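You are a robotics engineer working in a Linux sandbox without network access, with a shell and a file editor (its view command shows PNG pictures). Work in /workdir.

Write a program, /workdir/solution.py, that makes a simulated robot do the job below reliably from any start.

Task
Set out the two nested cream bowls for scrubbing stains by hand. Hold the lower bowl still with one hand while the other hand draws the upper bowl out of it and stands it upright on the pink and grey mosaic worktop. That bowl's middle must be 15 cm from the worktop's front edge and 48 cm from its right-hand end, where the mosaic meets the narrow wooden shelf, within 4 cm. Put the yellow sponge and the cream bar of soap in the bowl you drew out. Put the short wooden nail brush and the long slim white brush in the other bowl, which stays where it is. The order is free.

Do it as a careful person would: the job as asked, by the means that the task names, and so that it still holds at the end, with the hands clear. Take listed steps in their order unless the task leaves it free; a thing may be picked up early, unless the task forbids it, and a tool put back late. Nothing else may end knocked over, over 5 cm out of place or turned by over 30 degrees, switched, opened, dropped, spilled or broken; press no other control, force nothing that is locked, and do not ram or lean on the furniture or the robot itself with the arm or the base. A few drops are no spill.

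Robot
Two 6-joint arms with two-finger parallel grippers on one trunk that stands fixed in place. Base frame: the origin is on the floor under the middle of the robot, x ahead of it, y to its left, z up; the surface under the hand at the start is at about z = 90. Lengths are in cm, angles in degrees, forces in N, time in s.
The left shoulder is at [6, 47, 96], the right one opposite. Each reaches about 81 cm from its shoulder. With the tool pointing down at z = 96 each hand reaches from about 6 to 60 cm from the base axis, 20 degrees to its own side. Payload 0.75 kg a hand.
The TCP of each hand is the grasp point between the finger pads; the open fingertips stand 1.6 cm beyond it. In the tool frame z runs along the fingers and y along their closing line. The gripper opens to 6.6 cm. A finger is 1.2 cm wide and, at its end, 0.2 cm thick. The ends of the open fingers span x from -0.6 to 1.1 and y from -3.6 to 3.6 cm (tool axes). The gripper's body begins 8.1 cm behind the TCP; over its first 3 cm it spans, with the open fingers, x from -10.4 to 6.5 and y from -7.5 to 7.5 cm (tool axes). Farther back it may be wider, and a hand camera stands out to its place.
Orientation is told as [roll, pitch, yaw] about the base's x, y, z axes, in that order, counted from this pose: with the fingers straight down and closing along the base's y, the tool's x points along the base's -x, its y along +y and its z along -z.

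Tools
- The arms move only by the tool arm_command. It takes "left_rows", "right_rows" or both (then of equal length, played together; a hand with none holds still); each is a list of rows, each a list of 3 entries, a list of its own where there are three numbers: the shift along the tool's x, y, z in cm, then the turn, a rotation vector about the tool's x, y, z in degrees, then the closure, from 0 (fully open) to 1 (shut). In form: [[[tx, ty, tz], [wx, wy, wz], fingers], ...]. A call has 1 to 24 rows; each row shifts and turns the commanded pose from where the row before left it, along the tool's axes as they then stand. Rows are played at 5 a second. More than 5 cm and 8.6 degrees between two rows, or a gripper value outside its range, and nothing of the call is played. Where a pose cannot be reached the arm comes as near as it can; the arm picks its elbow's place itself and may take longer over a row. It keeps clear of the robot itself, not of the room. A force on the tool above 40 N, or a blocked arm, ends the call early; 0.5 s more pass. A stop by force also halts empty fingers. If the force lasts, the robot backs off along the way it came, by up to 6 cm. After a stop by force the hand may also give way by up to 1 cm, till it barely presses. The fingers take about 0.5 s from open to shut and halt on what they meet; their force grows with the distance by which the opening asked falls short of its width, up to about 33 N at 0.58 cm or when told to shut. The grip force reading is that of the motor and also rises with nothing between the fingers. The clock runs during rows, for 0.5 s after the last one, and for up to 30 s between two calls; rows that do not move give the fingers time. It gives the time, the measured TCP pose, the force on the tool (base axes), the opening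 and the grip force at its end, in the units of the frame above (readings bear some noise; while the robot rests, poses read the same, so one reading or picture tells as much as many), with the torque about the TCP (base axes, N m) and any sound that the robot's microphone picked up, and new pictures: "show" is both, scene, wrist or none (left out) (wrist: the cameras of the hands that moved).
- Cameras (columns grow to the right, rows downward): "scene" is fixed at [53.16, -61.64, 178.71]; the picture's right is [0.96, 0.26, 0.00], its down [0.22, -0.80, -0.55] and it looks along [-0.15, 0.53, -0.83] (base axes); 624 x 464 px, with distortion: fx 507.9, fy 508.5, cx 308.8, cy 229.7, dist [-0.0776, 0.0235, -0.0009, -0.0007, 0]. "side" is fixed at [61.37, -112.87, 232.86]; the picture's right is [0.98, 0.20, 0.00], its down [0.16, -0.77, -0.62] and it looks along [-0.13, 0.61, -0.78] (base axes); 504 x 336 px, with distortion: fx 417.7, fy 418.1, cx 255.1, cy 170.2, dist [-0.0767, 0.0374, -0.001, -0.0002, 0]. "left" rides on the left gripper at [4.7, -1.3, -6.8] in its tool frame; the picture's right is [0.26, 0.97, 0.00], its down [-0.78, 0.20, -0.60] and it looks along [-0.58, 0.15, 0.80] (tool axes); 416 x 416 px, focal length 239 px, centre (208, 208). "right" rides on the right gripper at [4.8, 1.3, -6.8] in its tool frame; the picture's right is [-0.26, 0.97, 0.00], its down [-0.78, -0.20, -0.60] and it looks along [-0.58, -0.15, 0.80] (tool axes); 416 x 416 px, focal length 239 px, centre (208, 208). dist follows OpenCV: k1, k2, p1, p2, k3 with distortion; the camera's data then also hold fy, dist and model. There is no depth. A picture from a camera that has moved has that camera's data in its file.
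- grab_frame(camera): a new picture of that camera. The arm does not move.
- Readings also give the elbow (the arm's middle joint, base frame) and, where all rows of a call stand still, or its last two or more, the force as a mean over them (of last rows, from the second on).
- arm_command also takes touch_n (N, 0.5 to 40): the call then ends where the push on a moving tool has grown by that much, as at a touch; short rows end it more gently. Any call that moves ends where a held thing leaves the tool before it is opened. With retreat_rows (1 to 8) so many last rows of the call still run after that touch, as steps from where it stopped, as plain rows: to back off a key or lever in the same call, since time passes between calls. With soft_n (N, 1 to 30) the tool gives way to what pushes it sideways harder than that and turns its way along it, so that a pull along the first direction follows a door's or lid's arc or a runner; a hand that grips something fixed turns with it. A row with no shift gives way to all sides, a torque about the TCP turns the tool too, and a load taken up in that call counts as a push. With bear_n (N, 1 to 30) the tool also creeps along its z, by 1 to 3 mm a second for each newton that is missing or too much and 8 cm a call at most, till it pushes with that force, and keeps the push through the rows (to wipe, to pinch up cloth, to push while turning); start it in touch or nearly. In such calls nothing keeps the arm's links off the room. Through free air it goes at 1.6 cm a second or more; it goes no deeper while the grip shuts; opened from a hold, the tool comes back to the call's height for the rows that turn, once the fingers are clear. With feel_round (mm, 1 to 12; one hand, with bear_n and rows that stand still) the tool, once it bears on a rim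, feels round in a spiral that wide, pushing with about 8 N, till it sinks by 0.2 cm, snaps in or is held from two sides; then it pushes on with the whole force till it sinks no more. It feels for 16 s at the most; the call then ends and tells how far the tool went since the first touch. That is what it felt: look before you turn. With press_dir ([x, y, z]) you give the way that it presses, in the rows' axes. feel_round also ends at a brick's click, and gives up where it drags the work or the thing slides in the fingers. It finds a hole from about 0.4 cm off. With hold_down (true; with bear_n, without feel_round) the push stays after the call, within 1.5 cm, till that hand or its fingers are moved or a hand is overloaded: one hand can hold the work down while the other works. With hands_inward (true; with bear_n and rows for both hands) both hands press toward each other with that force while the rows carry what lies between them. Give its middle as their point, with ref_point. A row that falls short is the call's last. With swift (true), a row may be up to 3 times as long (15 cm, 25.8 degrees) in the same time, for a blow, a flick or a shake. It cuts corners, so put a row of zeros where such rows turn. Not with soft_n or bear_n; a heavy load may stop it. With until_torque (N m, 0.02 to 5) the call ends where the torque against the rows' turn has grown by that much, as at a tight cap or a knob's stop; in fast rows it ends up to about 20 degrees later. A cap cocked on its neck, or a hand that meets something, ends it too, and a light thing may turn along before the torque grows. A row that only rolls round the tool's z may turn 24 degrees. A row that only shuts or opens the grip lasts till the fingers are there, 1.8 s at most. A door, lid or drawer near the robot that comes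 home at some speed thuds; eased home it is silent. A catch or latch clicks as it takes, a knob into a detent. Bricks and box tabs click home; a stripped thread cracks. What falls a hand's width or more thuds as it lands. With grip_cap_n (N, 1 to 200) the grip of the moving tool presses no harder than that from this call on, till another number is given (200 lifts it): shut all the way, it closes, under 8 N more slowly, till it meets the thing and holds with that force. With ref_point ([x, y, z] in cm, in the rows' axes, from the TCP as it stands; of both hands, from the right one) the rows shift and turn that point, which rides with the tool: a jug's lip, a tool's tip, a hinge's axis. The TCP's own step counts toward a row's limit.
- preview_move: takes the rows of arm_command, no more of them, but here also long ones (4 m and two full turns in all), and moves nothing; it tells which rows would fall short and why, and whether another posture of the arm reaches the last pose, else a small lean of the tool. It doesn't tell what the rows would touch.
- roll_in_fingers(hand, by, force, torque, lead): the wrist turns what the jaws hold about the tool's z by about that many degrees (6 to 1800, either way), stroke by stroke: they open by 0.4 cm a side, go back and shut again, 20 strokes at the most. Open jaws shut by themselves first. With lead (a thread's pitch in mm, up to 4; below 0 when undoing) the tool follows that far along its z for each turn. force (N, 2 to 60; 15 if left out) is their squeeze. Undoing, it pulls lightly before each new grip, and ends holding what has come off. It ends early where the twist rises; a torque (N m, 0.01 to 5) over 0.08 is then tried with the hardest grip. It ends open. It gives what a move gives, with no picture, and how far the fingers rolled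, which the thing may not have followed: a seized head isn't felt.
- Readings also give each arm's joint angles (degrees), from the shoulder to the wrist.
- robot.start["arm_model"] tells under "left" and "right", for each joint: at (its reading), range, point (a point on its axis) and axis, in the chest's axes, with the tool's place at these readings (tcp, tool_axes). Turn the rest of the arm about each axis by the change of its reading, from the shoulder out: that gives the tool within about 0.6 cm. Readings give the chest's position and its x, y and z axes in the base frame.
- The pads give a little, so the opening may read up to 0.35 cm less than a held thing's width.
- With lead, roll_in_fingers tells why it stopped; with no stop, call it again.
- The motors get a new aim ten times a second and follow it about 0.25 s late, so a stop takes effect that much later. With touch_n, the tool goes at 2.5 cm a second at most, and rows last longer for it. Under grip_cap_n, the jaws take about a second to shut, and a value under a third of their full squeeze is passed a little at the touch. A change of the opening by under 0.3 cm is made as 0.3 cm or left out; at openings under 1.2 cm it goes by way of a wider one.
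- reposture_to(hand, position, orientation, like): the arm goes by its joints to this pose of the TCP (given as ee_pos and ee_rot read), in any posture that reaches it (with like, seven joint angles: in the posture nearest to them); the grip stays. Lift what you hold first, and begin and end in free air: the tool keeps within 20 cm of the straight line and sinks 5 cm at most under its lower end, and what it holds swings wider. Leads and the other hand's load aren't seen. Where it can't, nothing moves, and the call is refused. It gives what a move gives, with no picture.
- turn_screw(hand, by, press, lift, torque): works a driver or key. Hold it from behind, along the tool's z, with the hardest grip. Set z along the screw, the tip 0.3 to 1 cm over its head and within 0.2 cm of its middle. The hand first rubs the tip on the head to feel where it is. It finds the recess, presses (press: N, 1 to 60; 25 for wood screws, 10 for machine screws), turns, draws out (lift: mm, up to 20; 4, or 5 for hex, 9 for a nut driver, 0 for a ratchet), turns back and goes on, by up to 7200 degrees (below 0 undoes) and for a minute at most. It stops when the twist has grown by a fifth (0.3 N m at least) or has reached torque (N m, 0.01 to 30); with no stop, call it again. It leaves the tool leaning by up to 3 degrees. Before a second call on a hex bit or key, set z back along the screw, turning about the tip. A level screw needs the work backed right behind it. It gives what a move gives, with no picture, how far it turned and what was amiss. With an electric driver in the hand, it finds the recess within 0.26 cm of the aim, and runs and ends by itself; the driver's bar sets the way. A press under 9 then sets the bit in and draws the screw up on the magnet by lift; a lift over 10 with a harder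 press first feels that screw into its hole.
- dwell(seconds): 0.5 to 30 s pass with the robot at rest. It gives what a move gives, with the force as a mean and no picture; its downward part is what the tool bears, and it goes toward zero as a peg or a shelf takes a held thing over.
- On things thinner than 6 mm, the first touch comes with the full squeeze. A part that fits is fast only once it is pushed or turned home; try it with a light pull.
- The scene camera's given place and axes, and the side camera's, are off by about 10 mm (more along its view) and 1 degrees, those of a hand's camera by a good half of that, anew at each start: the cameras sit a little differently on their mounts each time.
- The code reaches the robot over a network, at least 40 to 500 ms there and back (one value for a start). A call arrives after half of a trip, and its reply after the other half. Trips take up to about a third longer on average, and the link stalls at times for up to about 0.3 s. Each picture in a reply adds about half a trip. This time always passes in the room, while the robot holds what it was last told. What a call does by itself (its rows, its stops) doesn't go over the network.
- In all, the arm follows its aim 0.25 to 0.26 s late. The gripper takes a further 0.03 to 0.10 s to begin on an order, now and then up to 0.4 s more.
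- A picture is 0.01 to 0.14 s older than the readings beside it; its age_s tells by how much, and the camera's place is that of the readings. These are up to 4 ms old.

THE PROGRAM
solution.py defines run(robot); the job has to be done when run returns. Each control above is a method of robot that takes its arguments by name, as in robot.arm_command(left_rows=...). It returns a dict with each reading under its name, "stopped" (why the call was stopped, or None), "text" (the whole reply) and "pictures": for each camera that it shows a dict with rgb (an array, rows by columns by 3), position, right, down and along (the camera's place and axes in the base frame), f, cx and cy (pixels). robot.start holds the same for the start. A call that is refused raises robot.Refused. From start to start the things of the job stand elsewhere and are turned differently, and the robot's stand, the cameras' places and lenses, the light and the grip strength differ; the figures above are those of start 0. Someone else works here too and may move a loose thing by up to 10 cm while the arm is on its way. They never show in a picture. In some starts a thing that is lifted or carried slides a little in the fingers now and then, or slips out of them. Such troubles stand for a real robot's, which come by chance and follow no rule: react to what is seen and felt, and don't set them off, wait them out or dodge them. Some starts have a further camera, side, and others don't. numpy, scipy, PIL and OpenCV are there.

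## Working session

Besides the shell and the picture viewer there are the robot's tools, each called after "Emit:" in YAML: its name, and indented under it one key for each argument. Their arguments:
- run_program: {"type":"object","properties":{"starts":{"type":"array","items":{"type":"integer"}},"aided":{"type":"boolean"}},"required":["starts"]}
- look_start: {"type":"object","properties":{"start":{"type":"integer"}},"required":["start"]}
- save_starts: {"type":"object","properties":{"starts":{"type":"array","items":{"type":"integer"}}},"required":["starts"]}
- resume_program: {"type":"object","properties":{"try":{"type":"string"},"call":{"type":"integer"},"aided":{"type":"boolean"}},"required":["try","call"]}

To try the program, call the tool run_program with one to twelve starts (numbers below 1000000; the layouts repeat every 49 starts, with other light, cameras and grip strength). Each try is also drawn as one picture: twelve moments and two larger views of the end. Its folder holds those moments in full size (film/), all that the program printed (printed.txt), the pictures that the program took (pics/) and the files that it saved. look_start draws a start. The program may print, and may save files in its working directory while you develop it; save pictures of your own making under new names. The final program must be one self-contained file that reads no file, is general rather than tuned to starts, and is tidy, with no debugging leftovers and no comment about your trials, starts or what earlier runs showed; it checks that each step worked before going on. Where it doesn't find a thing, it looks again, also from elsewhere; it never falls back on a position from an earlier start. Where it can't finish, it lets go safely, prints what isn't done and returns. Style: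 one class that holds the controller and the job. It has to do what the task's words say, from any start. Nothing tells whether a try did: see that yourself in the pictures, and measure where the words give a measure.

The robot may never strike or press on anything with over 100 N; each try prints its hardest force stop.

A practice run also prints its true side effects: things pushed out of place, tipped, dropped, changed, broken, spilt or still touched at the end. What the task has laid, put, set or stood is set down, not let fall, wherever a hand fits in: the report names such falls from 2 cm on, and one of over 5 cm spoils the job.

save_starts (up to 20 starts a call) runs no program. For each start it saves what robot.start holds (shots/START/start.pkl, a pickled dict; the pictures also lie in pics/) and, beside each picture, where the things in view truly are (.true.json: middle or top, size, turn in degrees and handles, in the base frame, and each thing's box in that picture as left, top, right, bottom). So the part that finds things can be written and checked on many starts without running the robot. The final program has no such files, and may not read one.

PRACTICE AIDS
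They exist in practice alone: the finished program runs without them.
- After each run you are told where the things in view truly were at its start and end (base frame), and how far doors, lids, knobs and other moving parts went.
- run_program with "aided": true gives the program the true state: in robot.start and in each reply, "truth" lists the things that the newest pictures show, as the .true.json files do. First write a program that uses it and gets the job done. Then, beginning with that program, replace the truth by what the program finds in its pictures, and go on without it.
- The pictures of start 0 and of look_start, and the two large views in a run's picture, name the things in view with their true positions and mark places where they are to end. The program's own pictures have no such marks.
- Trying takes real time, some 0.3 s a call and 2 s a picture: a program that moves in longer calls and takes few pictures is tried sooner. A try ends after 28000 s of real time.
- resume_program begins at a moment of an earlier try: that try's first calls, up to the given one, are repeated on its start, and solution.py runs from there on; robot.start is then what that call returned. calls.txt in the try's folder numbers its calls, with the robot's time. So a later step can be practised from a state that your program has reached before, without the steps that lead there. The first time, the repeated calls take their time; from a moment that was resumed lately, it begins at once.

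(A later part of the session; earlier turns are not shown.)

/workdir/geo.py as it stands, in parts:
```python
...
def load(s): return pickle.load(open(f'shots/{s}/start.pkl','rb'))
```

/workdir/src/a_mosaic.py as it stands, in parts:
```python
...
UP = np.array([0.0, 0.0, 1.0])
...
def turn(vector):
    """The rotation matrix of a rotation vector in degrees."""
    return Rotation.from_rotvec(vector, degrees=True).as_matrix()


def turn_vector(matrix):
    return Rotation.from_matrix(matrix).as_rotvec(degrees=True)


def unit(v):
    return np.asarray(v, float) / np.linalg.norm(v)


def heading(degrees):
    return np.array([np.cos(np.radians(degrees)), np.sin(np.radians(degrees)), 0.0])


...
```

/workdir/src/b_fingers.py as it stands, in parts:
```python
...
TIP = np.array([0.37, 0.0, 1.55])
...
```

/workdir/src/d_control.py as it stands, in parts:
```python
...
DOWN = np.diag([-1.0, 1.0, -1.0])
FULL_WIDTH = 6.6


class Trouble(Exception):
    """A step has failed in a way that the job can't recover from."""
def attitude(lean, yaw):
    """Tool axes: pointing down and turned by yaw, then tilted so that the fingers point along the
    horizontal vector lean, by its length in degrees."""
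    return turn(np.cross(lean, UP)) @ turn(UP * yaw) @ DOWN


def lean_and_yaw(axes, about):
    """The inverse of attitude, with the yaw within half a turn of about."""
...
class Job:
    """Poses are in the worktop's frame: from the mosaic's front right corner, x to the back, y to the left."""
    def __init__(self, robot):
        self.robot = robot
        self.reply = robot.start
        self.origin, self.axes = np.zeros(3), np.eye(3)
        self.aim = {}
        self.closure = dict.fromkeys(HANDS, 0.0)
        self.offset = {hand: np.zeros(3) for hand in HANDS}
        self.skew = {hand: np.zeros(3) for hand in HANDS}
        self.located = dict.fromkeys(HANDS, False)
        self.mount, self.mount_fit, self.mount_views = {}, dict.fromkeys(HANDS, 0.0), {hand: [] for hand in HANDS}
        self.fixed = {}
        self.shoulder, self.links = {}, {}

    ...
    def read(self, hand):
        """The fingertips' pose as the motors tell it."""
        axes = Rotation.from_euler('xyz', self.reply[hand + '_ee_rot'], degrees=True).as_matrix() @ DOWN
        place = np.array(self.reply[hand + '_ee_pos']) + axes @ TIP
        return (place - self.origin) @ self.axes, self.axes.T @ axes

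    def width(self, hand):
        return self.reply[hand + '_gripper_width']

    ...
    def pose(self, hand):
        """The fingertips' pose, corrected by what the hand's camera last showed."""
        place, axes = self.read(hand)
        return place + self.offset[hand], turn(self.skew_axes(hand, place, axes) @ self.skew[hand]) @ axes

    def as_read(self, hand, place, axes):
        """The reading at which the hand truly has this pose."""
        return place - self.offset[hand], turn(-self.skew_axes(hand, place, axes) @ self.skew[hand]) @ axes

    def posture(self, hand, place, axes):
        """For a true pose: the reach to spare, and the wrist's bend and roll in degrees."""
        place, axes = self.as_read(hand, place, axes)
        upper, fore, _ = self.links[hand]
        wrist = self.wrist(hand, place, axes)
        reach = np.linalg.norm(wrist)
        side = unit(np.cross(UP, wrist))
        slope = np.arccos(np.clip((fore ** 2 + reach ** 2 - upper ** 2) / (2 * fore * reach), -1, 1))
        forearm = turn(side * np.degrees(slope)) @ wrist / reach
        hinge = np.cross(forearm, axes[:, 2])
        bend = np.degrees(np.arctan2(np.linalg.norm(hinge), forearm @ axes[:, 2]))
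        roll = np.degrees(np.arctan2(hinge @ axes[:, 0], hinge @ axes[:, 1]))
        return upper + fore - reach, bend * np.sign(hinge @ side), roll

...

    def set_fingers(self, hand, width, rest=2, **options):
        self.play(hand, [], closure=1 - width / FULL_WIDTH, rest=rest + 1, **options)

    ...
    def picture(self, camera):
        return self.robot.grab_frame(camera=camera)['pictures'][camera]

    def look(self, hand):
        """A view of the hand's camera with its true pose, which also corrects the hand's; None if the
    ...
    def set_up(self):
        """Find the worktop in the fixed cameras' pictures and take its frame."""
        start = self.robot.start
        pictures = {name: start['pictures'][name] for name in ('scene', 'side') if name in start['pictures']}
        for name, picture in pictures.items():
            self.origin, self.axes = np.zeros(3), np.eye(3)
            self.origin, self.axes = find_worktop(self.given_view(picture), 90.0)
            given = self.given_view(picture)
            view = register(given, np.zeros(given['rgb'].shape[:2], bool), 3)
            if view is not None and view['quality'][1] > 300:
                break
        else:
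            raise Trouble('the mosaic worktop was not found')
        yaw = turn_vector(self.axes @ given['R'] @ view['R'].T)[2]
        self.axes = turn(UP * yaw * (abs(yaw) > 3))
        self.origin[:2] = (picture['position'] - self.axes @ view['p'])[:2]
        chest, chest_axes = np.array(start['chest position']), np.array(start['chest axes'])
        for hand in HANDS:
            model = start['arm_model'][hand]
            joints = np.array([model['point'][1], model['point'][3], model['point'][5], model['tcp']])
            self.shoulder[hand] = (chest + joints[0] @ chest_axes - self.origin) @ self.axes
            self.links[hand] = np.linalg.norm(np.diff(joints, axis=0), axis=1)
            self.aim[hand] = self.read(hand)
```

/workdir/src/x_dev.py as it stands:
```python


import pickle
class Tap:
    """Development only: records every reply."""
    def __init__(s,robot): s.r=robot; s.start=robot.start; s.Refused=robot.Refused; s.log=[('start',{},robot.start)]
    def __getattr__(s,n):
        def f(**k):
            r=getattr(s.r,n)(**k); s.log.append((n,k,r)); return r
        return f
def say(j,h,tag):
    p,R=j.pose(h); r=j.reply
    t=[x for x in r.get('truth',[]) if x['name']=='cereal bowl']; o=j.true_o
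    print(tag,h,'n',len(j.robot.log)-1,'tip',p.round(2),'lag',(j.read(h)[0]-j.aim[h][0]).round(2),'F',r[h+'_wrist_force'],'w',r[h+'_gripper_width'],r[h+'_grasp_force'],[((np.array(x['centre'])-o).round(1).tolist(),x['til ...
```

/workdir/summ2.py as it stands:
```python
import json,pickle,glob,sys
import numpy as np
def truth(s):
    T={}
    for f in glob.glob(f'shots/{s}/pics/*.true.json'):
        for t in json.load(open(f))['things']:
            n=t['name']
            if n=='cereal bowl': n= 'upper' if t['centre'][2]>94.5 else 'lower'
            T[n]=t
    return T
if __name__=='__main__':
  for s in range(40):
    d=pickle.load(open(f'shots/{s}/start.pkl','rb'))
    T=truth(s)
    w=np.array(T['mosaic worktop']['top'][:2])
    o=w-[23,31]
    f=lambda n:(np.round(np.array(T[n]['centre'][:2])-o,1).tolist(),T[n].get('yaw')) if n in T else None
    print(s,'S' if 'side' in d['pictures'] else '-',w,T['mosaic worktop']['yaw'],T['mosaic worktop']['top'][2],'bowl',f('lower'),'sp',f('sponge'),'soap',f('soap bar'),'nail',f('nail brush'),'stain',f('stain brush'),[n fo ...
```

Emit:
run_program:
  starts: [0,1,2,3,4,5]
  aided: true

```text
start 0: the program ran to its end; ended at 53 s after 38 calls; force stops 0; side effects: none; picture: runs/009_start0/film.png
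truly, at the start (base frame, cm): cereal bowl middle [37.7, -6.0, 93.4], turned -90.0 degrees; cereal bowl middle [37.7, -6.0, 95.9], turned -108.0 degrees; mosaic worktop top [49.0, -1.0, 90.0], turned -90.0 degrees; nail brush middle [38.6, -30.1, 91.7], turned 24.0 degrees; stain brush middle [47.8, -24.6, 91.3], turned 177.0 degrees; sponge middle [51.0, 11.5, 91.4]; soap bar middle [34.7, 30.9, 91.0], turned 67.0 degrees; tap spout middle [70.5, 54.1, 114.8], turned to 0.0 degrees (shut 0.0, open 40.0)
truly, at the end (base frame, cm): cereal bowl middle [37.7, -6.0, 93.4], turned -90.0 degrees; cereal bowl middle [37.7, -6.0, 95.9], turned -108.0 degrees; mosaic worktop top [49.0, -1.0, 90.0], turned -90.0 degrees; nail brush middle [38.6, -30.1, 91.7], turned 24.0 degrees; stain brush middle [47.8, -24.6, 91.3], turned 177.0 degrees; sponge middle [51.0, 11.5, 91.4]; soap bar middle [34.7, 30.9, 91.0], turned 67.0 degrees
truly, parts that move: tap spout turns from 0 (shut) to 40 (open) degrees: 0 at the start, 0 to 0 on the way, 0 at the end; tap lever turns from 0 (shut) to 90 (open) degrees: 0 at the start, 0 to 0 on the way, 0 at the end
right (12, 20, 14) d0 [ 0.11 -0.98 -0.53  0.33  0.26  0.12] d [ 0.06 -0.95 -0.42  0.27  0.21  0.06] b [ 0.24 -0.35 -0.09 -0.26 -0.06  0.22]
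right (25, 8, 10) d0 [ 0.18 -1.35  0.04  0.19 -0.14 -0.03] d [ 0.12 -1.35  0.23  0.15 -0.3  -0.09] b [ 0.18 -0.98  0.81 -0.61 -0.62  0.16]
left (12, 42, 16) d0 [ 0.1  -0.38 -1.57  0.2   1.1   0.23] d [ 0.04 -0.4  -1.36  0.14  0.99  0.15] b [-0.13 -2.36  2.24  0.54 -1.44  0.19]
left (15, 62, 10) d0 [ 0.07 -1.16 -0.53  0.3   0.5   0.31] d [ 0.05 -1.15 -0.26  0.14  0.27  0.3 ] b [-0.46 -0.79  0.21  0.41 -0.39 -0.34]

start 1: the program ran to its end; ended at 54 s after 38 calls; force stops 0; side effects: none; picture: runs/009_start1/film.png
truly, at the start (base frame, cm): cereal bowl middle [38.4, -11.0, 93.4], turned -90.0 degrees; cereal bowl middle [38.4, -11.0, 95.9], turned -108.0 degrees; mosaic worktop top [49.0, -6.0, 90.0], turned -90.0 degrees; nail brush middle [43.4, -24.0, 91.7], turned -90.0 degrees; stain brush middle [37.7, -34.1, 91.3], turned 78.0 degrees; sponge middle [51.0, 6.5, 91.4]; soap bar middle [43.0, 22.0, 91.0], turned 101.0 degrees; tap spout middle [70.5, 49.1, 114.8], turned to 0.0 degrees (shut 0.0, open 40.0)
truly, at the end (base frame, cm): cereal bowl middle [38.4, -11.0, 93.4], turned -90.0 degrees; cereal bowl middle [38.4, -11.0, 95.9], turned -108.0 degrees; mosaic worktop top [49.0, -6.0, 90.0], turned -90.0 degrees; nail brush middle [43.4, -24.0, 91.7], turned -90.0 degrees; stain brush middle [37.7, -34.1, 91.3], turned 78.0 degrees; sponge middle [51.0, 6.5, 91.4]; soap bar middle [43.0, 22.0, 91.0], turned 101.0 degrees
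truly, parts that move: tap spout turns from 0 (shut) to 40 (open) degrees: 0 at the start, 0 to 0 on the way, 0 at the end; tap lever turns from 0 (shut) to 90 (open) degrees: 0 at the start, 0 to 0 on the way, 0 at the end
right (12, 20, 14) d0 [ 0.11 -0.98 -0.4   0.33  0.19  0.11] d [ 0.09 -0.96 -0.24  0.19  0.09  0.08] b [ 0.17 -0.22  0.1  -0.36 -0.32  0.22]
right (25, 8, 10) d0 [ 0.28 -1.07 -0.69  0.2   0.38  0.46] d [ 0.25 -0.98 -0.59  0.12  0.28  0.42] b [ 0.41 -0.44 -0.46 -0.71  0.14  0.47]
left (12, 42, 16) d0 [ 0.14 -5.89 10.1   0.4  -5.19  0.55] d [ 0.13 -6.01 10.56  0.26 -5.43  0.43] b [ -0.14   6.   -10.4   -0.33   5.37  -0.38]
left (15, 62, 10) d0 [ 0.15 -0.93 -0.63  0.17  0.28  0.21] d [ 0.11 -0.87 -0.51  0.16  0.24  0.17] b [ 0.43  0.66 -0.41 -1.22  0.53  0.67]

start 2: the program ran to its end; ended at 46 s after 38 calls; force stops 0; side effects: none; picture: runs/009_start2/film.png
truly, at the start (base frame, cm): cereal bowl middle [43.1, -1.0, 93.4], turned -90.0 degrees; cereal bowl middle [43.1, -1.0, 95.9], turned -108.0 degrees; mosaic worktop top [54.0, 4.0, 90.0], turned -90.0 degrees; nail brush middle [52.0, -27.3, 91.7], turned -164.0 degrees; stain brush middle [32.7, -21.4, 91.3], turned 171.0 degrees; sponge middle [56.0, 16.5, 91.4]; soap bar middle [52.4, 34.3, 91.0], turned -71.0 degrees
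truly, at the end (base frame, cm): cereal bowl middle [43.1, -1.0, 93.4], turned -90.0 degrees; cereal bowl middle [43.1, -1.0, 95.9], turned -108.0 degrees; mosaic worktop top [54.0, 4.0, 90.0], turned -90.0 degrees; nail brush middle [52.0, -27.3, 91.7], turned -164.0 degrees; stain brush middle [32.7, -21.4, 91.3], turned 171.0 degrees; sponge middle [56.0, 16.5, 91.4]; soap bar middle [52.4, 34.3, 91.0], turned -71.0 degrees
truly, parts that move: tap lever turns from 0 (shut) to 90 (open) degrees: 0 at the start, 0 to 0 on the way, 0 at the end; tap spout turns from 0 (shut) to 40 (open) degrees: 0 at the start, 0 to 0 on the way, 0 at the end
right (12, 20, 14) d0 [ 0.02 -1.27 -0.27  0.41  0.05  0.38] d [-0.01 -1.25  0.2   0.31 -0.19  0.12] b [-0.19 -1.21 -0.06  0.57 -0.13  0.12]
right (25, 8, 10) d0 [ 0.09 -0.96  0.32  0.28 -0.28  0.34] d [ 0.07 -0.76  0.06  0.2   0.06  0.3 ] b [-0.1  -1.73  1.4   0.28 -0.91 -0.16]
left (12, 42, 16) d0 [ 0.09 -1.28 -0.2   0.35  0.08  0.17] d [ 0.06 -1.19 -0.03  0.28 -0.11  0.11] b [ 0.11 -0.63  0.09 -0.33 -0.25  0.09]
left (15, 62, 10) d0 [ 0.1  -1.07 -0.59  0.38  0.37 -0.03] d [ 0.08 -1.06 -0.36  0.2   0.2  -0.05] b [ 0.43 -0.33 -0.41 -0.66  0.2   0.48]

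start 3: the program ran to its end; ended at 48 s after 38 calls; force stops 0; side effects: none; picture: runs/009_start3/film.png
truly, at the start (base frame, cm): cereal bowl middle [43.6, -1.0, 93.4], turned -90.0 degrees; cereal bowl middle [43.6, -1.0, 95.9], turned -108.0 degrees; mosaic worktop top [54.0, 4.0, 90.0], turned -90.0 degrees; nail brush middle [46.3, -14.1, 91.7], turned 1.0 degrees; stain brush middle [43.4, -23.1, 91.3], turned 78.0 degrees; sponge middle [56.0, 16.5, 91.4]; soap bar middle [42.1, 32.7, 91.0], turned 122.0 degrees
truly, at the end (base frame, cm): cereal bowl middle [43.6, -1.0, 93.4], turned -90.0 degrees; cereal bowl middle [43.6, -1.0, 95.9], turned -108.0 degrees; mosaic worktop top [54.0, 4.0, 90.0], turned -90.0 degrees; nail brush middle [46.3, -14.1, 91.7], turned 1.0 degrees; stain brush middle [43.4, -23.1, 91.3], turned 78.0 degrees; sponge middle [56.0, 16.5, 91.4]; soap bar middle [42.1, 32.7, 91.0], turned 122.0 degrees
truly, parts that move: tap lever turns from 0 (shut) to 90 (open) degrees: 0 at the start, 0 to 0 on the way, 0 at the end; tap spout turns from 0 (shut) to 40 (open) degrees: 0 at the start, 0 to 0 on the way, 0 at the end
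right (12, 20, 14) d0 [ 0.26 -1.26 -0.07 -0.06  0.02  0.22] d [ 0.25 -1.23  0.01 -0.09 -0.05  0.2 ] b [-0.3  -1.83  1.54  0.59 -0.9   0.11]
right (25, 8, 10) d0 [ 0.28 -2.64  3.71  0.59 -1.53  0.42] d [ 0.3  -3.68  5.86  0.5  -2.66  0.36] b [-0.43 -2.08  5.61 -0.05 -3.25 -0.64]
left (12, 42, 16) d0 [ 0.22 -1.34 -0.16  0.22  0.14  0.15] d [ 0.18 -1.38  0.13  0.22 -0.03  0.1 ] b [ 0.05 -0.09 -0.94 -0.2   0.55  0.09]
left (15, 62, 10) d0 [ 0.17 -0.96 -0.59  0.2   0.42  0.12] d [ 0.14 -0.88 -0.53  0.15  0.41  0.09] b [ 0.1  -0.32 -0.18 -0.45 -0.06  0.21]

start 4: the program ran to its end; ended at 51 s after 38 calls; force stops 0; side effects: none; picture: runs/009_start4/film.png
truly, at the start (base frame, cm): cereal bowl middle [42.4, -11.0, 93.4], turned -90.0 degrees; cereal bowl middle [42.4, -11.0, 95.9], turned -108.0 degrees; mosaic worktop top [54.0, -6.0, 90.0], turned -90.0 degrees; nail brush middle [58.6, -17.5, 91.7], turned -134.0 degrees; stain brush middle [49.3, -35.0, 91.3], turned -109.0 degrees; sponge middle [56.0, 6.5, 91.4]; soap bar middle [47.1, 24.2, 91.0], turned 59.0 degrees
truly, at the end (base frame, cm): cereal bowl middle [42.4, -11.0, 93.4], turned -90.0 degrees; cereal bowl middle [42.4, -11.0, 95.9], turned -108.0 degrees; mosaic worktop top [54.0, -6.0, 90.0], turned -90.0 degrees; nail brush middle [58.6, -17.5, 91.7], turned -134.0 degrees; stain brush middle [49.3, -35.0, 91.3], turned -109.0 degrees; sponge middle [56.0, 6.5, 91.4]; soap bar middle [47.1, 24.2, 91.0], turned 59.0 degrees
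truly, parts that move: tap lever turns from 0 (shut) to 90 (open) degrees: 0 at the start, 0 to 0 on the way, 0 at the end; tap spout turns from 0 (shut) to 40 (open) degrees: 0 at the start, 0 to 0 on the way, 0 at the end
right (12, 20, 14) d0 [ 0.21 -0.97 -0.62  0.27  0.34  0.16] d [ 0.13 -0.87 -0.52  0.24  0.19  0.07] b [ 0.25 -1.06  1.07 -0.12 -0.66  0.3 ]
right (25, 8, 10) d0 [ 0.12 -1.79  0.73  0.34 -0.39 -0.01] d [ 0.07 -1.75  0.96  0.28 -0.53 -0.07] b [ 0.03 -0.57 -0.39 -0.47  0.1   0.03]
left (12, 42, 16) d0 [ 0.69 -0.85 -2.75  0.95  1.94  1.24] d [ 0.68 -7.87 11.36  0.81 -5.25  1.09] b [ -0.81  23.44 -46.69  -0.17  23.1   -0.3 ]
left (15, 62, 10) d0 [ 0.23 -1.06 -0.25  0.15  0.1   0.17] d [ 0.22 -0.97 -0.11  0.05 -0.01  0.19] b [-0.68  3.57 -3.56 -1.72  0.44 -0.26]

start 5: the program ran to its end; ended at 56 s after 38 calls; force stops 0; side effects: none; picture: runs/009_start5/film.png
truly, at the start (base frame, cm): cereal bowl middle [41.8, -1.0, 93.4], turned -90.0 degrees; cereal bowl middle [41.8, -1.0, 95.9], turned -108.0 degrees; mosaic worktop top [54.0, 4.0, 90.0], turned -90.0 degrees; nail brush middle [58.2, -7.8, 91.7], turned -72.0 degrees; stain brush middle [48.1, -24.3, 91.2], turned 28.0 degrees; sponge middle [56.0, 16.5, 91.4]; soap bar middle [45.5, 33.6, 91.0], turned -55.0 degrees
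truly, at the end (base frame, cm): cereal bowl middle [41.8, -1.0, 93.4], turned -90.0 degrees; cereal bowl middle [41.8, -1.0, 95.9], turned -108.0 degrees; mosaic worktop top [54.0, 4.0, 90.0], turned -90.0 degrees; nail brush middle [58.2, -7.8, 91.7], turned -72.0 degrees; stain brush middle [48.1, -24.3, 91.2], turned 28.0 degrees; sponge middle [56.0, 16.5, 91.4]; soap bar middle [45.5, 33.6, 91.0], turned -55.0 degrees
truly, parts that move: tap lever turns from 0 (shut) to 90 (open) degrees: 0 at the start, 0 to 0 on the way, 0 at the end; tap spout turns from 0 (shut) to 40 (open) degrees: 0 at the start, 0 to 0 on the way, 0 at the end
right (12, 20, 14) d0 [ 0.16 -1.19 -0.03  0.07 -0.06  0.24] d [ 0.13 -1.22  0.33  0.07 -0.24  0.21] b [-0.25 -1.45  0.81  0.49 -0.52 -0.13]
right (25, 8, 10) d0 [ 0.15  0.65 -1.68  0.18  1.04  0.18] d [ 0.12  0.48 -0.49  0.12  0.23  0.13] b [-0.12 -1.7   1.35  0.5  -0.75 -0.01]
left (12, 42, 16) d0 [ 0.1  -0.89 -1.06  0.36  0.56  0.19] d [ 0.06 -1.05 -0.57  0.32  0.27  0.17] b [ 0.15 -0.72  0.37 -0.32 -0.21  0.19]
left (15, 62, 10) d0 [ 0.21 -1.15 -0.46  0.23  0.23  0.18] d [ 0.13 -1.07 -0.36  0.24  0.22  0.15] b [ 0.27 -0.62  0.   -0.53 -0.27  0.34]
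```

```bash
cd /workdir && python - <<'E'
from summ2 import truth
import numpy as np,collections,pickle
C=collections.defaultdict(list)
for s in range(40):
    T=truth(s); w=T['mosaic worktop']['top']; d=pickle.load(open(f'shots/{s}/start.pkl','rb'))
    c=np.array(d['chest position'])
    L=c[:2]+[6,47];R=c[:2]+[6,-47]
    f=lambda n,S:int(round(np.linalg.norm(np.array(T[n]['centre'][:2])-S))) if n in T else -1
    C[(w[0],w[1])].append((s,f('lower',L),f('lower',R),f('sponge',L),f('soap bar',L),f('nail brush',R),f('stain brush',R)))
for k in sorted(C): print(k,C[k])
print(c)
E
```

```text
(49.0, -6.0) [(1, 66, 48, 61, 45, 44, 34), (22, 66, 48, 61, 48, 47, 35), (36, 67, 49, 61, 35, 34, 45)]
(49.0, -1.0) [(0, 62, 52, 57, 33, 37, 47), (8, 62, 52, 57, 40, 46, 30), (9, 62, 52, 57, 40, 55, 36), (10, 62, 52, 57, 41, 40, 35), (11, 61, 51, 57, 41, 51, 36), (12, 62, 52, 57, 47, 36, 34), (13, 61, 51, 57, 30, 58, 34), (17, 63, 54, 57, 36, 55, 30), (21, 62, 53, 57, 47, 39, 31), (24, 62, 52, 57, 41, 47, 30), (31, 64, 54, 57, 44, 54, 33), (33, 62, 52, 57, 36, 53, 33), (34, 62, 52, 57, 38, 46, 29), (38, 62, 52, 57, 38, 38, 32)]
(49.0, 4.0) [(18, 58, 56, 54, 41, 40, 48), (19, 58, 56, 54, 31, 48, 33), (23, 58, 56, 54, 28, 46, 38), (26, 58, 57, 54, 27, 56, 42), (32, 57, 55, 54, 33, 60, 35), (35, 58, 57, 54, 33, 56, 44)]
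(54.0, -6.0) [(4, 68, 51, 64, 47, 60, 45), (28, 69, 52, 64, 51, 55, 30)]
(54.0, -1.0) [(6, 66, 57, 61, 53, 57, 38), (7, 64, 54, 61, 37, 43, 34), (15, 65, 56, 61, 47, 61, 39), (16, 65, 55, 61, 53, 46, 35), (20, 65, 55, 61, 39, 53, 34), (25, 64, 55, 61, 43, 57, 46), (30, 64, 55, 61, 47, 46, 42)]
(54.0, 4.0) [(2, 61, 59, 59, 48, 50, 37), (3, 61, 59, 59, 39, 52, 44), (5, 60, 58, 59, 42, 65, 48), (27, 61, 59, 59, 32, 67, 54), (29, 61, 59, 59, 31, 61, 51), (37, 60, 58, 59, 40, 63, 46), (39, 62, 61, 59, 40, 56, 40)]
(59.0, 9.0) [(14, 60, 66, 61, 42, 64, 48)]
[-2.0e-02 -1.0e-02  9.6e+01]
```

View /workdir/runs/008_start0/film.png

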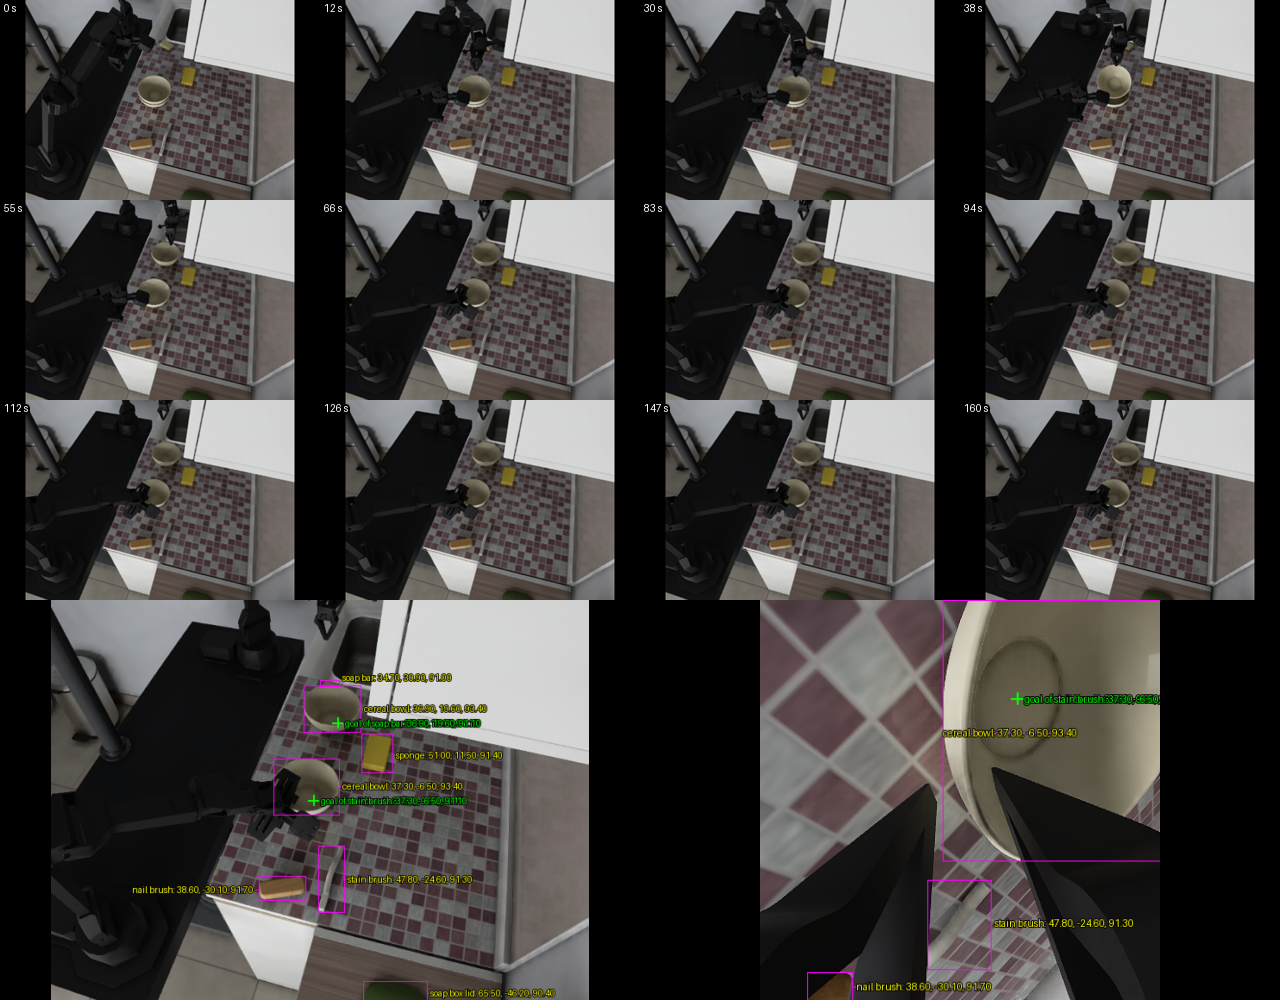

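```bash
cd /workdir && cat > crops.py <<'E'
import json,glob,cv2,numpy as np,sys,collections
best=collections.defaultdict(list)
for f in glob.glob('shots/*/pics/*.true.json'):
    cam=f.split('_')[-1].split('.')[0]
    for t in json.load(open(f))['things']:
        if 'box' in t:
            l,tp,r,b=t['box']; best[t['name'],cam in('left','right')].append((max(r-l,b-tp),f.replace('.true.json','.png'),t['box']))
rows=[]
for n,k in(('stain brush',True),('stain brush',False),('nail brush',True),('soap bar',True),('soap bar',False),('sponge',True)):
    L=sorted(best[n,k],reverse=True)[:21:3]; row=[]
    for s,f,(l,t,r,b) in L:
        im=cv2.imread(f); c=((l+r)/2,(t+b)/2); S=int(s*1.5)+10
        row.append(cv2.resize(cv2.getRectSubPix(im,(S,S),c),(220,220),interpolation=cv2.INTER_CUBIC))
    while len(row)<7: row.append(np.zeros((220,220,3),np.uint8))
    rows.append(np.hstack(row))
cv2.imwrite('v/crops.png',np.vstack(rows))
E
python crops.py
```

```text
(no output)
```

View /workdir/v/crops.png

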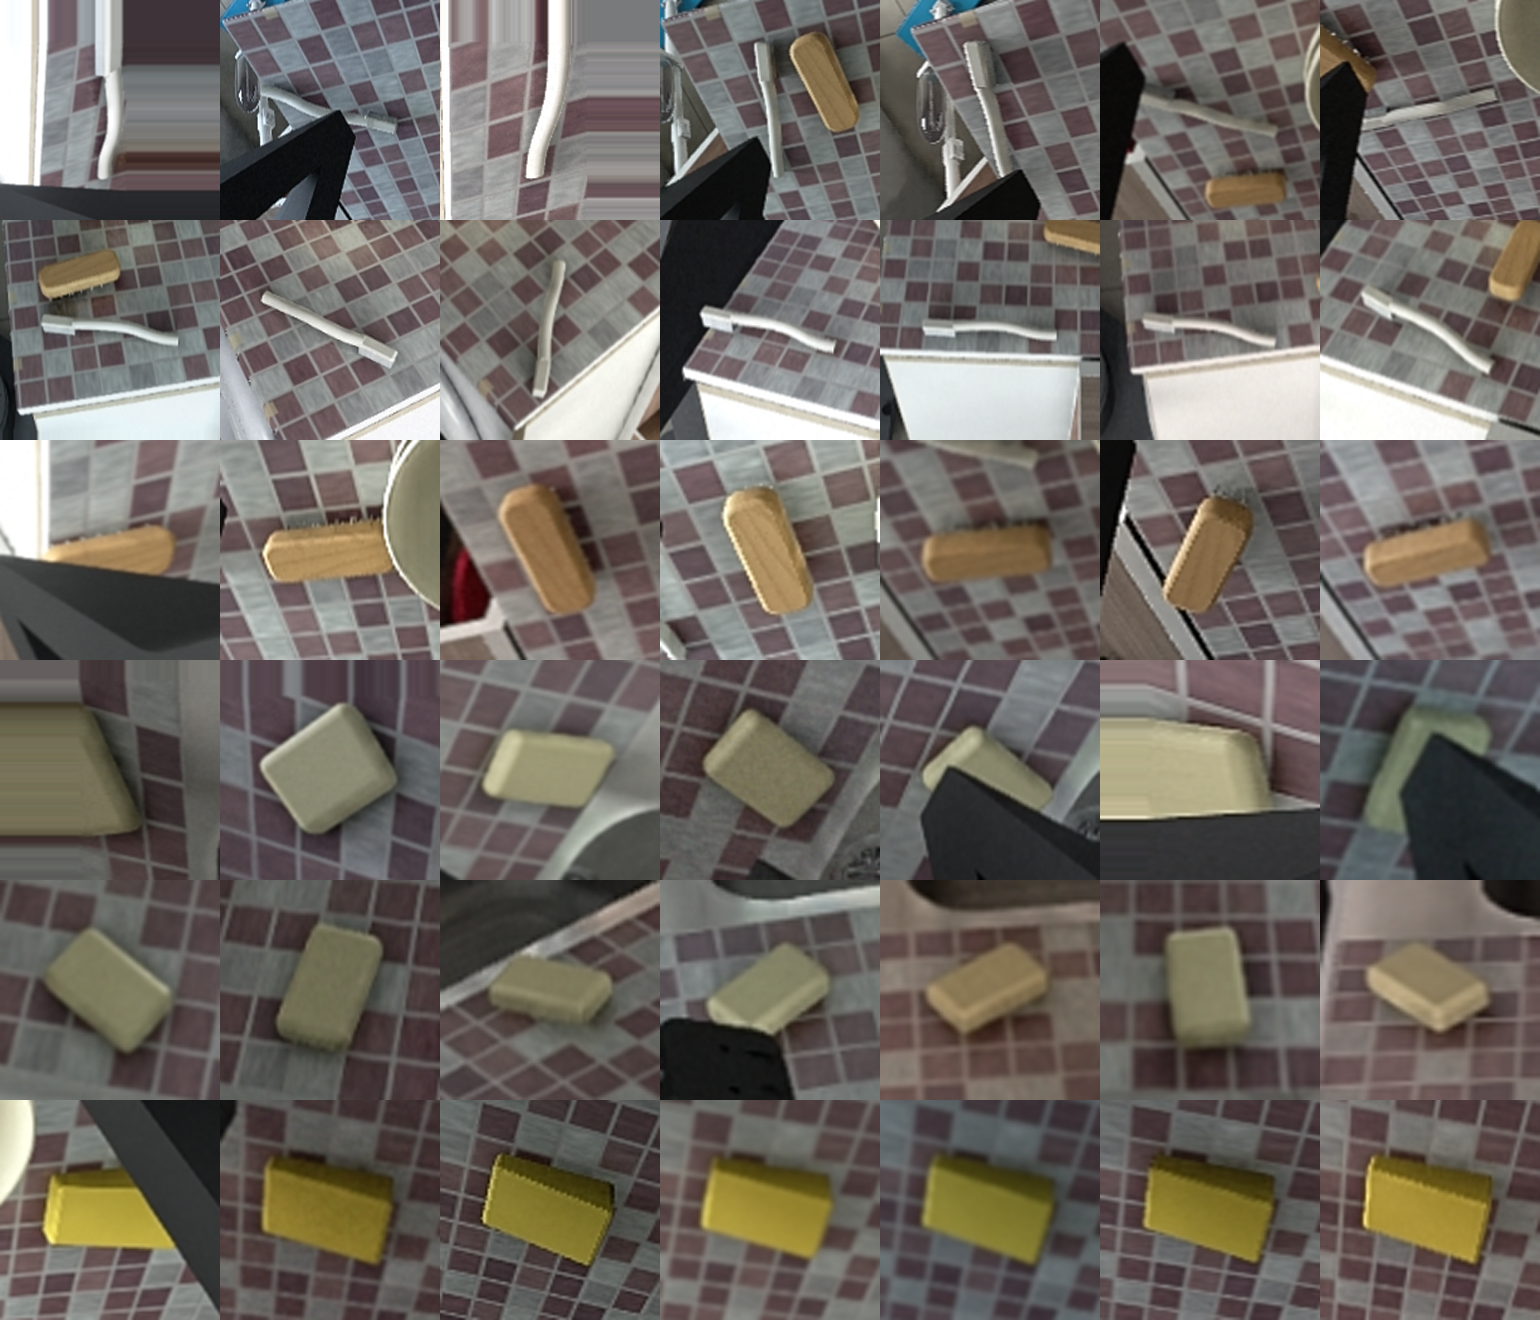

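```bash
cd /workdir && python - <<'E'
s=open('src/d_control.py').read()
a=s.index("    def posture(self"); b=s.index("    def set_fingers")
new='''    def arm(self, hand, place, axes):
        """For a pose as read: from the shoulder to the elbow, from there to the wrist, and the joints' axis."""
        upper, fore, _ = self.links[hand]
        wrist = self.wrist(hand, place, axes)
        reach, side = np.linalg.norm(wrist), unit(np.cross(UP, wrist))
        rise = np.arccos(np.clip((upper ** 2 + reach ** 2 - fore ** 2) / (2 * upper * reach), -1, 1))
        elbow = upper * (np.cos(rise) * wrist + np.sin(rise) * np.cross(wrist, side)) / reach
        return elbow, wrist - elbow, side

    def strain(self, hand, place, axes):
        """How awkward a true pose is for the arm: 0 at ease, 1 near the limit of its reach or of its wrist."""
        elbow, forearm, side = self.arm(hand, *self.as_read(hand, place, axes))
        spare = self.links[hand][:2].sum() - np.linalg.norm(elbow + forearm)
        hinge = np.cross(forearm, axes[:, 2])
        bend = np.degrees(np.arctan2(np.linalg.norm(hinge), forearm @ axes[:, 2])) * np.sign(hinge @ side)
        roll = np.degrees(np.arctan2(hinge @ axes[:, 0], hinge @ axes[:, 1]))
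        return max(0, (5 - spare) / 4, (38 - bend) / 18, (bend - 105) / 16, (abs(roll) - 120) / 35)

    def facing(self, hand, place):
        """The direction from the hand's shoulder to a place, in degrees."""
        x, y, _ = place - self.shoulder[hand]
        return np.degrees(np.arctan2(y, x))

    # ------------------------------------------------------------ moving

    def take_aim(self, hand):
        """The robot has set its commanded pose to the measured one."""
        self.aim[hand] = self.sent[hand] = self.read(hand)
        self.lead[hand] = np.zeros(2)

    def row_to(self, hand, place, axes):
        """The row that moves the aim here. The shoulder and the elbow are led on against their friction."""
        arms = [self.arm(hand, *pose) for pose in (self.aim[hand], (place, axes))]
        slopes = np.array([[np.arcsin(-unit(link)[2]) for link in arm[:2]] for arm in arms])
        shoulder, forearm = np.degrees(slopes[1] - slopes[0])
        self.lead[hand] = np.clip(self.lead[hand] + 6 * np.array([shoulder, forearm - shoulder]), -FRICTION, FRICTION)
        self.aim[hand] = place, axes
        elbow, _, side = arms[1]
        for pivot, lead in zip((elbow, 0), self.lead[hand][::-1]):
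            swing, pivot = turn(side * lead), self.shoulder[hand] + pivot
            place, axes = pivot + swing @ (place - pivot), swing @ axes
        last, last_axes = self.sent[hand]
        self.sent[hand] = place, axes
        shift = place - axes @ TIP - (last - last_axes @ TIP)
        return [(shift @ last_axes).tolist(), turn_vector(last_axes.T @ axes).tolist(), self.closure[hand]]

    def rows_to(self, hand, goal, goal_axes, step):
        start, axes = self.aim[hand]
        lean, yaw = lean_and_yaw(axes, self.facing(hand, start))
        goal_lean, goal_yaw = lean_and_yaw(goal_axes, self.facing(hand, goal))
        swing = np.hypot(np.linalg.norm(goal_lean - lean), goal_yaw - yaw)
        count = int(max(np.linalg.norm(goal - start) / step, swing / min(6.0, 3 * step + 1))) + 1
        return [self.row_to(hand, start + share * (goal - start),
                            attitude(lean + share * (goal_lean - lean), yaw + share * (goal_yaw - yaw)))
                for share in np.arange(1, count + 1) / count]

    def play(self, hand, path, step=3.0, width=None, rest=0, **options):
        """Take the aim through poses as the motors tell them. Returns why the robot stopped early, or None."""
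        if width is not None:
            self.closure[hand] = float(np.clip(1 - width / FULL_WIDTH, 0, 1))
        rows = [row for pose in path for row in self.rows_to(hand, *pose, step)]
        rows += [[[0, 0, 0], [0, 0, 0], self.closure[hand]]] * rest
        for first in range(0, len(rows), 24):
            self.reply = self.robot.arm_command(**{hand + '_rows': rows[first:first + 24]}, **options)
            if self.reply['stopped']:
                self.take_aim(hand)
                break
        return self.reply['stopped']

    def move(self, hand, *poses, **options):
        """Go through these true poses."""
        return self.play(hand, [self.as_read(hand, *pose) for pose in poses], **options)

    def nudge(self, hand, place, axes, **options):
        """Go to a true pose nearby, allowing for the lag that the hand has now."""
        now, now_axes = self.pose(hand)
        aim, aim_axes = self.aim[hand]
        return self.play(hand, [(aim + place - now, axes @ now_axes.T @ aim_axes)], **options)

    def shift(self, hand, by, **options):
        place, axes = self.pose(hand)
        return self.nudge(hand, place + by, axes, **options)

    def settle(self, hand, place, axes, tolerance=0.15, tries=4, step=1.5):
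        """Work off the lag of the soft joints. False if the hand doesn't get to this true pose."""
        for _ in range(tries):
            if np.linalg.norm(place - self.pose(hand)[0]) < tolerance or self.nudge(hand, place, axes, step=step, rest=1):
                break
        return np.linalg.norm(place - self.pose(hand)[0]) < 2 * tolerance

'''
s=s[:a]+new+s[b:]
s=s.replace("closure=1 - width / FULL_WIDTH, rest=rest + 1","width=width, rest=rest + 1")
s=s.replace("        self.aim = {}\n","        self.aim, self.sent, self.lead = {}, {}, {}\n")
s=s.replace("            self.aim[hand] = self.read(hand)","            self.take_aim(hand)")
s=s.replace("FULL_WIDTH = 6.6\n","FULL_WIDTH = 6.6\n# How far the shoulder and the elbow trail their commands at the least, in degrees.\nFRICTION = np.array([0.8, 0.3])\n")
open('src/d_control.py','w').write(s)
E
cat > src/x_exp5.py <<'E'
def bowls(j):
    t=sorted([x for x in j.reply.get('truth',[]) if x['name']=='cereal bowl'],key=lambda x:x['centre'][2])
    return [np.array(x['centre'])-j.true_o for x in t]
def run(robot):
    j=Job(Tap(robot)); T=robot.start['truth']; w=[t for t in T if t['name']=='mosaic worktop'][0]['top']; j.true_o=np.array([w[0]-26,w[1]-34,90])
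    B=bowls(j)[0]; B[2]=0
    j.set_up()
    h='left'
    j.move(h,(np.array([8,58,20.]),attitude(np.zeros(3),-30))); j.look(h)
    j.move(h,(np.array([10,52,16.]),attitude(np.zeros(3),-20))); j.look(h)
    h='right'
    j.move(h,(np.array([10,10,20.]),attitude(np.zeros(3),20))); j.look(h)
    j.move(h,(np.array([6,10,14.]),attitude(np.zeros(3),10))); j.look(h)
    az=-100; out=heading(az); W=1.5; tilt=42
    R=attitude(-out*tilt,az+90); sg=np.sign(R[:,1]@-out)
    def at(r,z): return B+out*r+UP*z-R[:,1]*j.width(h)/2*sg
    def tell(tag):
        j.look(h); b=bowls(j); B[:2]=b[0][:2]
        p,Rr=j.pose(h); f=p+Rr[:,1]*j.width(h)/2*sg-B; r=j.reply
        print(len(j.robot.log)-1,'%s: r %.2f z %.2f t %.2f tilt %.1f'%(tag,f@out,f[2],f@np.cross(UP,out),np.degrees(np.arccos(-Rr[2,2]))),'B',B[:2].round(1),'up %.2f'%((b[-1]-b[0])@-out),[x['tilt'] for x in r['truth'] if x['name']=='cereal bowl'],'lag',(j.read(h)[0]-j.aim[h][0]).round(2),'off',j.offset[h].round(2),'w',r[h+'_gripper_width'],r[h+'_grasp_force'],r['stopped'] or '')
    j.set_fingers(h,W,rest=0)
    j.move(h,(at(10,11),R)); tell('near')
    j.settle(h,at(8.4,8.4),R); tell('8.4 8.4')
    j.settle(h,at(7.7,7.4),R,.08); tell('7.7 7.4')
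    for k in range(2): j.settle(h,at(6.8,7.15),R,.08,step=.3); tell('6.8 7.15')
    for k in range(4): j.shift(h,-UP*.25-out*.12,rest=1); tell('down')
    j.set_fingers(h,0,rest=3,grip_cap_n=8); tell('shut')
    j.play(h,[],rest=3); tell('shut')
    h='left'
    az=120; out=heading(az); R=attitude(-out*20,az-90); U=bowls(j)[-1]; U[2]=0; print(j.strain(h,U+out*7+UP*7,R))
    G=U+out*6.8+UP*7.0
    j.move(h,(G-R[:,2]*6,R),width=3); j.look(h)
    j.settle(h,G-R[:,2]*3,R); j.look(h); say(j,h,'over')
    j.settle(h,G,R); j.look(h); say(j,h,'down %s'%G.round(2))
    j.set_fingers(h,0,rest=4,grip_cap_n=200); j.look(h); say(j,h,'shut')
    for k in range(4): j.shift(h,UP*(1+k*.6),step=.7); j.look(h); say(j,h,'lift'); print('   right',j.width('right'),j.reply['right_grasp_force'])
    j.picture('scene')
    j.shift(h,np.array([15,48,0])-U,step=1.5); j.look(h); say(j,h,'carried')
    j.shift(h,-UP*6,step=1); j.look(h); say(j,h,'low')
    for k in range(6):
        j.shift(h,-UP*.7); j.look(h); say(j,h,'lower')
    j.set_fingers(h,2.5); j.look(h); say(j,h,'open'); j.shift(h,-R[:,2]*6,step=1.5); j.move(h,(np.array([10,64,20.]),attitude(np.zeros(3),0)),width=6.6); j.look(h)
    h='right'; out=heading(-100); j.set_fingers(h,1.8); j.shift(h,-j.pose(h)[1][:,2]*5,step=1); j.look(h); say(j,h,'end')
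    # close-ups
    for h,n in(('right','stain brush'),('right','nail brush'),('left','soap bar'),('left','sponge')):
        c=np.array([t for t in T if t['name']==n][0]['centre'])-j.true_o; c[2]=0
        f=j.facing(h,c)
        j.shift(h,UP*(13-j.pose(h)[0][2]),width=6.6)
        for y in(-75,0,75):
            R=attitude(heading(f)*(15 if n!='sponge' else 30),f+y); p=c-R[:,2]*(6 if n!='sponge' else 10)+UP*3+R[:,0]*1
            if j.strain(h,p,R)<1: j.move(h,(p,R)); j.look(h)
    pickle.dump(j.robot.log,open('log.pkl','wb'))
    print('-'*1500)
E
cat src/a_mosaic.py src/b_fingers.py src/d_control.py src/x_dev.py src/x_exp5.py > solution.py
```

```text
(no output)
```

Emit:
run_program:
  starts: [0]
  aided: true

```text
start 0: the program ran to its end; ended at 157 s after 118 calls; force stops 0; side effects: none; picture: runs/010_start0/film.png
truly, at the start (base frame, cm): cereal bowl middle [37.7, -6.0, 93.4], turned -90.0 degrees; cereal bowl middle [37.7, -6.0, 95.9], turned -108.0 degrees; mosaic worktop top [49.0, -1.0, 90.0], turned -90.0 degrees; nail brush middle [38.6, -30.1, 91.7], turned 24.0 degrees; stain brush middle [47.8, -24.6, 91.3], turned 177.0 degrees; sponge middle [51.0, 11.5, 91.4]; soap bar middle [34.7, 30.9, 91.0], turned 67.0 degrees; tap spout middle [70.5, 54.1, 114.8], turned to 0.0 degrees (shut 0.0, open 40.0)
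truly, at the end (base frame, cm): cereal bowl middle [38.1, -4.7, 93.4], turned -91.0 degrees; cereal bowl middle [38.6, 13.3, 93.4], turned -108.0 degrees; mosaic worktop top [49.0, -1.0, 90.0], turned -90.0 degrees; nail brush middle [38.6, -30.1, 91.7], turned 24.0 degrees; stain brush middle [47.8, -24.6, 91.3], turned 177.0 degrees; sponge middle [51.0, 11.5, 91.4]; soap bar middle [34.7, 30.9, 91.0], turned 67.0 degrees; soap box lid middle [65.5, -46.2, 90.4], turned -90.0 degrees; ashtray middle [74.5, 34.9, 91.8], turned -90.0 degrees
truly, parts that move: tap spout turns from 0 (shut) to 40 (open) degrees: 0 at the start, 0 to 0 on the way, 0 at the end; tap lever turns from 0 (shut) to 90 (open) degrees: 0 at the start, 0 to 0 on the way, 0 at the end
eft n 72 tip [11.31 54.08  7.7 ] lag [-0.2   0.22 -0.68] F [1.2, -1.4, 4.4] w 0.3 32.8 [([15.1, 30.3, 3.4], 0), ([15.1, 48.4, 6.0], 6)] 
lower left n 74 tip [11.33 54.04  6.99] lag [-0.21  0.17 -0.7 ] F [2.2, -1.7, 5.3] w 0.3 32.9 [([15.1, 30.3, 3.4], 0), ([15.1, 48.4, 5.3], 6)] 
lower left n 76 tip [11.29 54.08  6.22] lag [-0.21  0.2  -0.73] F [1.2, -0.7, 4.8] w 0.3 33.0 [([15.1, 30.3, 3.4], 0), ([15.0, 48.4, 4.5], 6)] 
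lower left n 78 tip [11.31 54.07  5.56] lag [-0.21  0.18 -0.78] F [1.4, -1.8, 5.1] w 0.3 33.0 [([15.1, 30.3, 3.4], 0), ([15.0, 48.4, 3.8], 6)] 
lower left n 80 tip [11.42 54.04  5.37] lag [-0.07  0.11 -0.31] F [0.5, 0.3, 11.0] w 0.3 33.0 [([15.1, 30.3, 3.4], 0), ([15.2, 48.2, 3.8], 6)] 
open left n 82 tip [11.4  54.03  4.99] lag [-0.1   0.15 -0.63] F [-1.5, 1.1, 4.9] w 2.5 0.0 [([15.1, 30.3, 3.4], 0), ([15.6, 48.3, 3.4], 0)] 
end right n 88 tip [12.92 19.06  9.4 ] lag [-0.05  0.11 -0.21] F [12.2, 7.9, -2.2] w 1.79 0.1 [([15.1, 30.3, 3.4], 0), ([15.6, 48.3, 3.4], 0)] 
------------------------------------------------------------------------------------------------------------------------------------------------------------------------------------------------------------------------------------------------------------------------------------------------------------------------------------------------------------------------------------------------------------------------------------------------------------------------------------------------------------------------------------------------------------------------------------------------------------------------------------------------------------------------------------------------------------------------------------------------------------------------------------------------------------------------------------------------------------------------------------------------------------------------------------------------------------------------------------------------------------------------------------------------------------------------------------------------------------------------------------------------------------------------------------------------------------------------------------------------------------------------------------------------------------------------------------------------------------------------------------------------------------------------------------------------------------------------------------------------------------------------------------------------------------
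```

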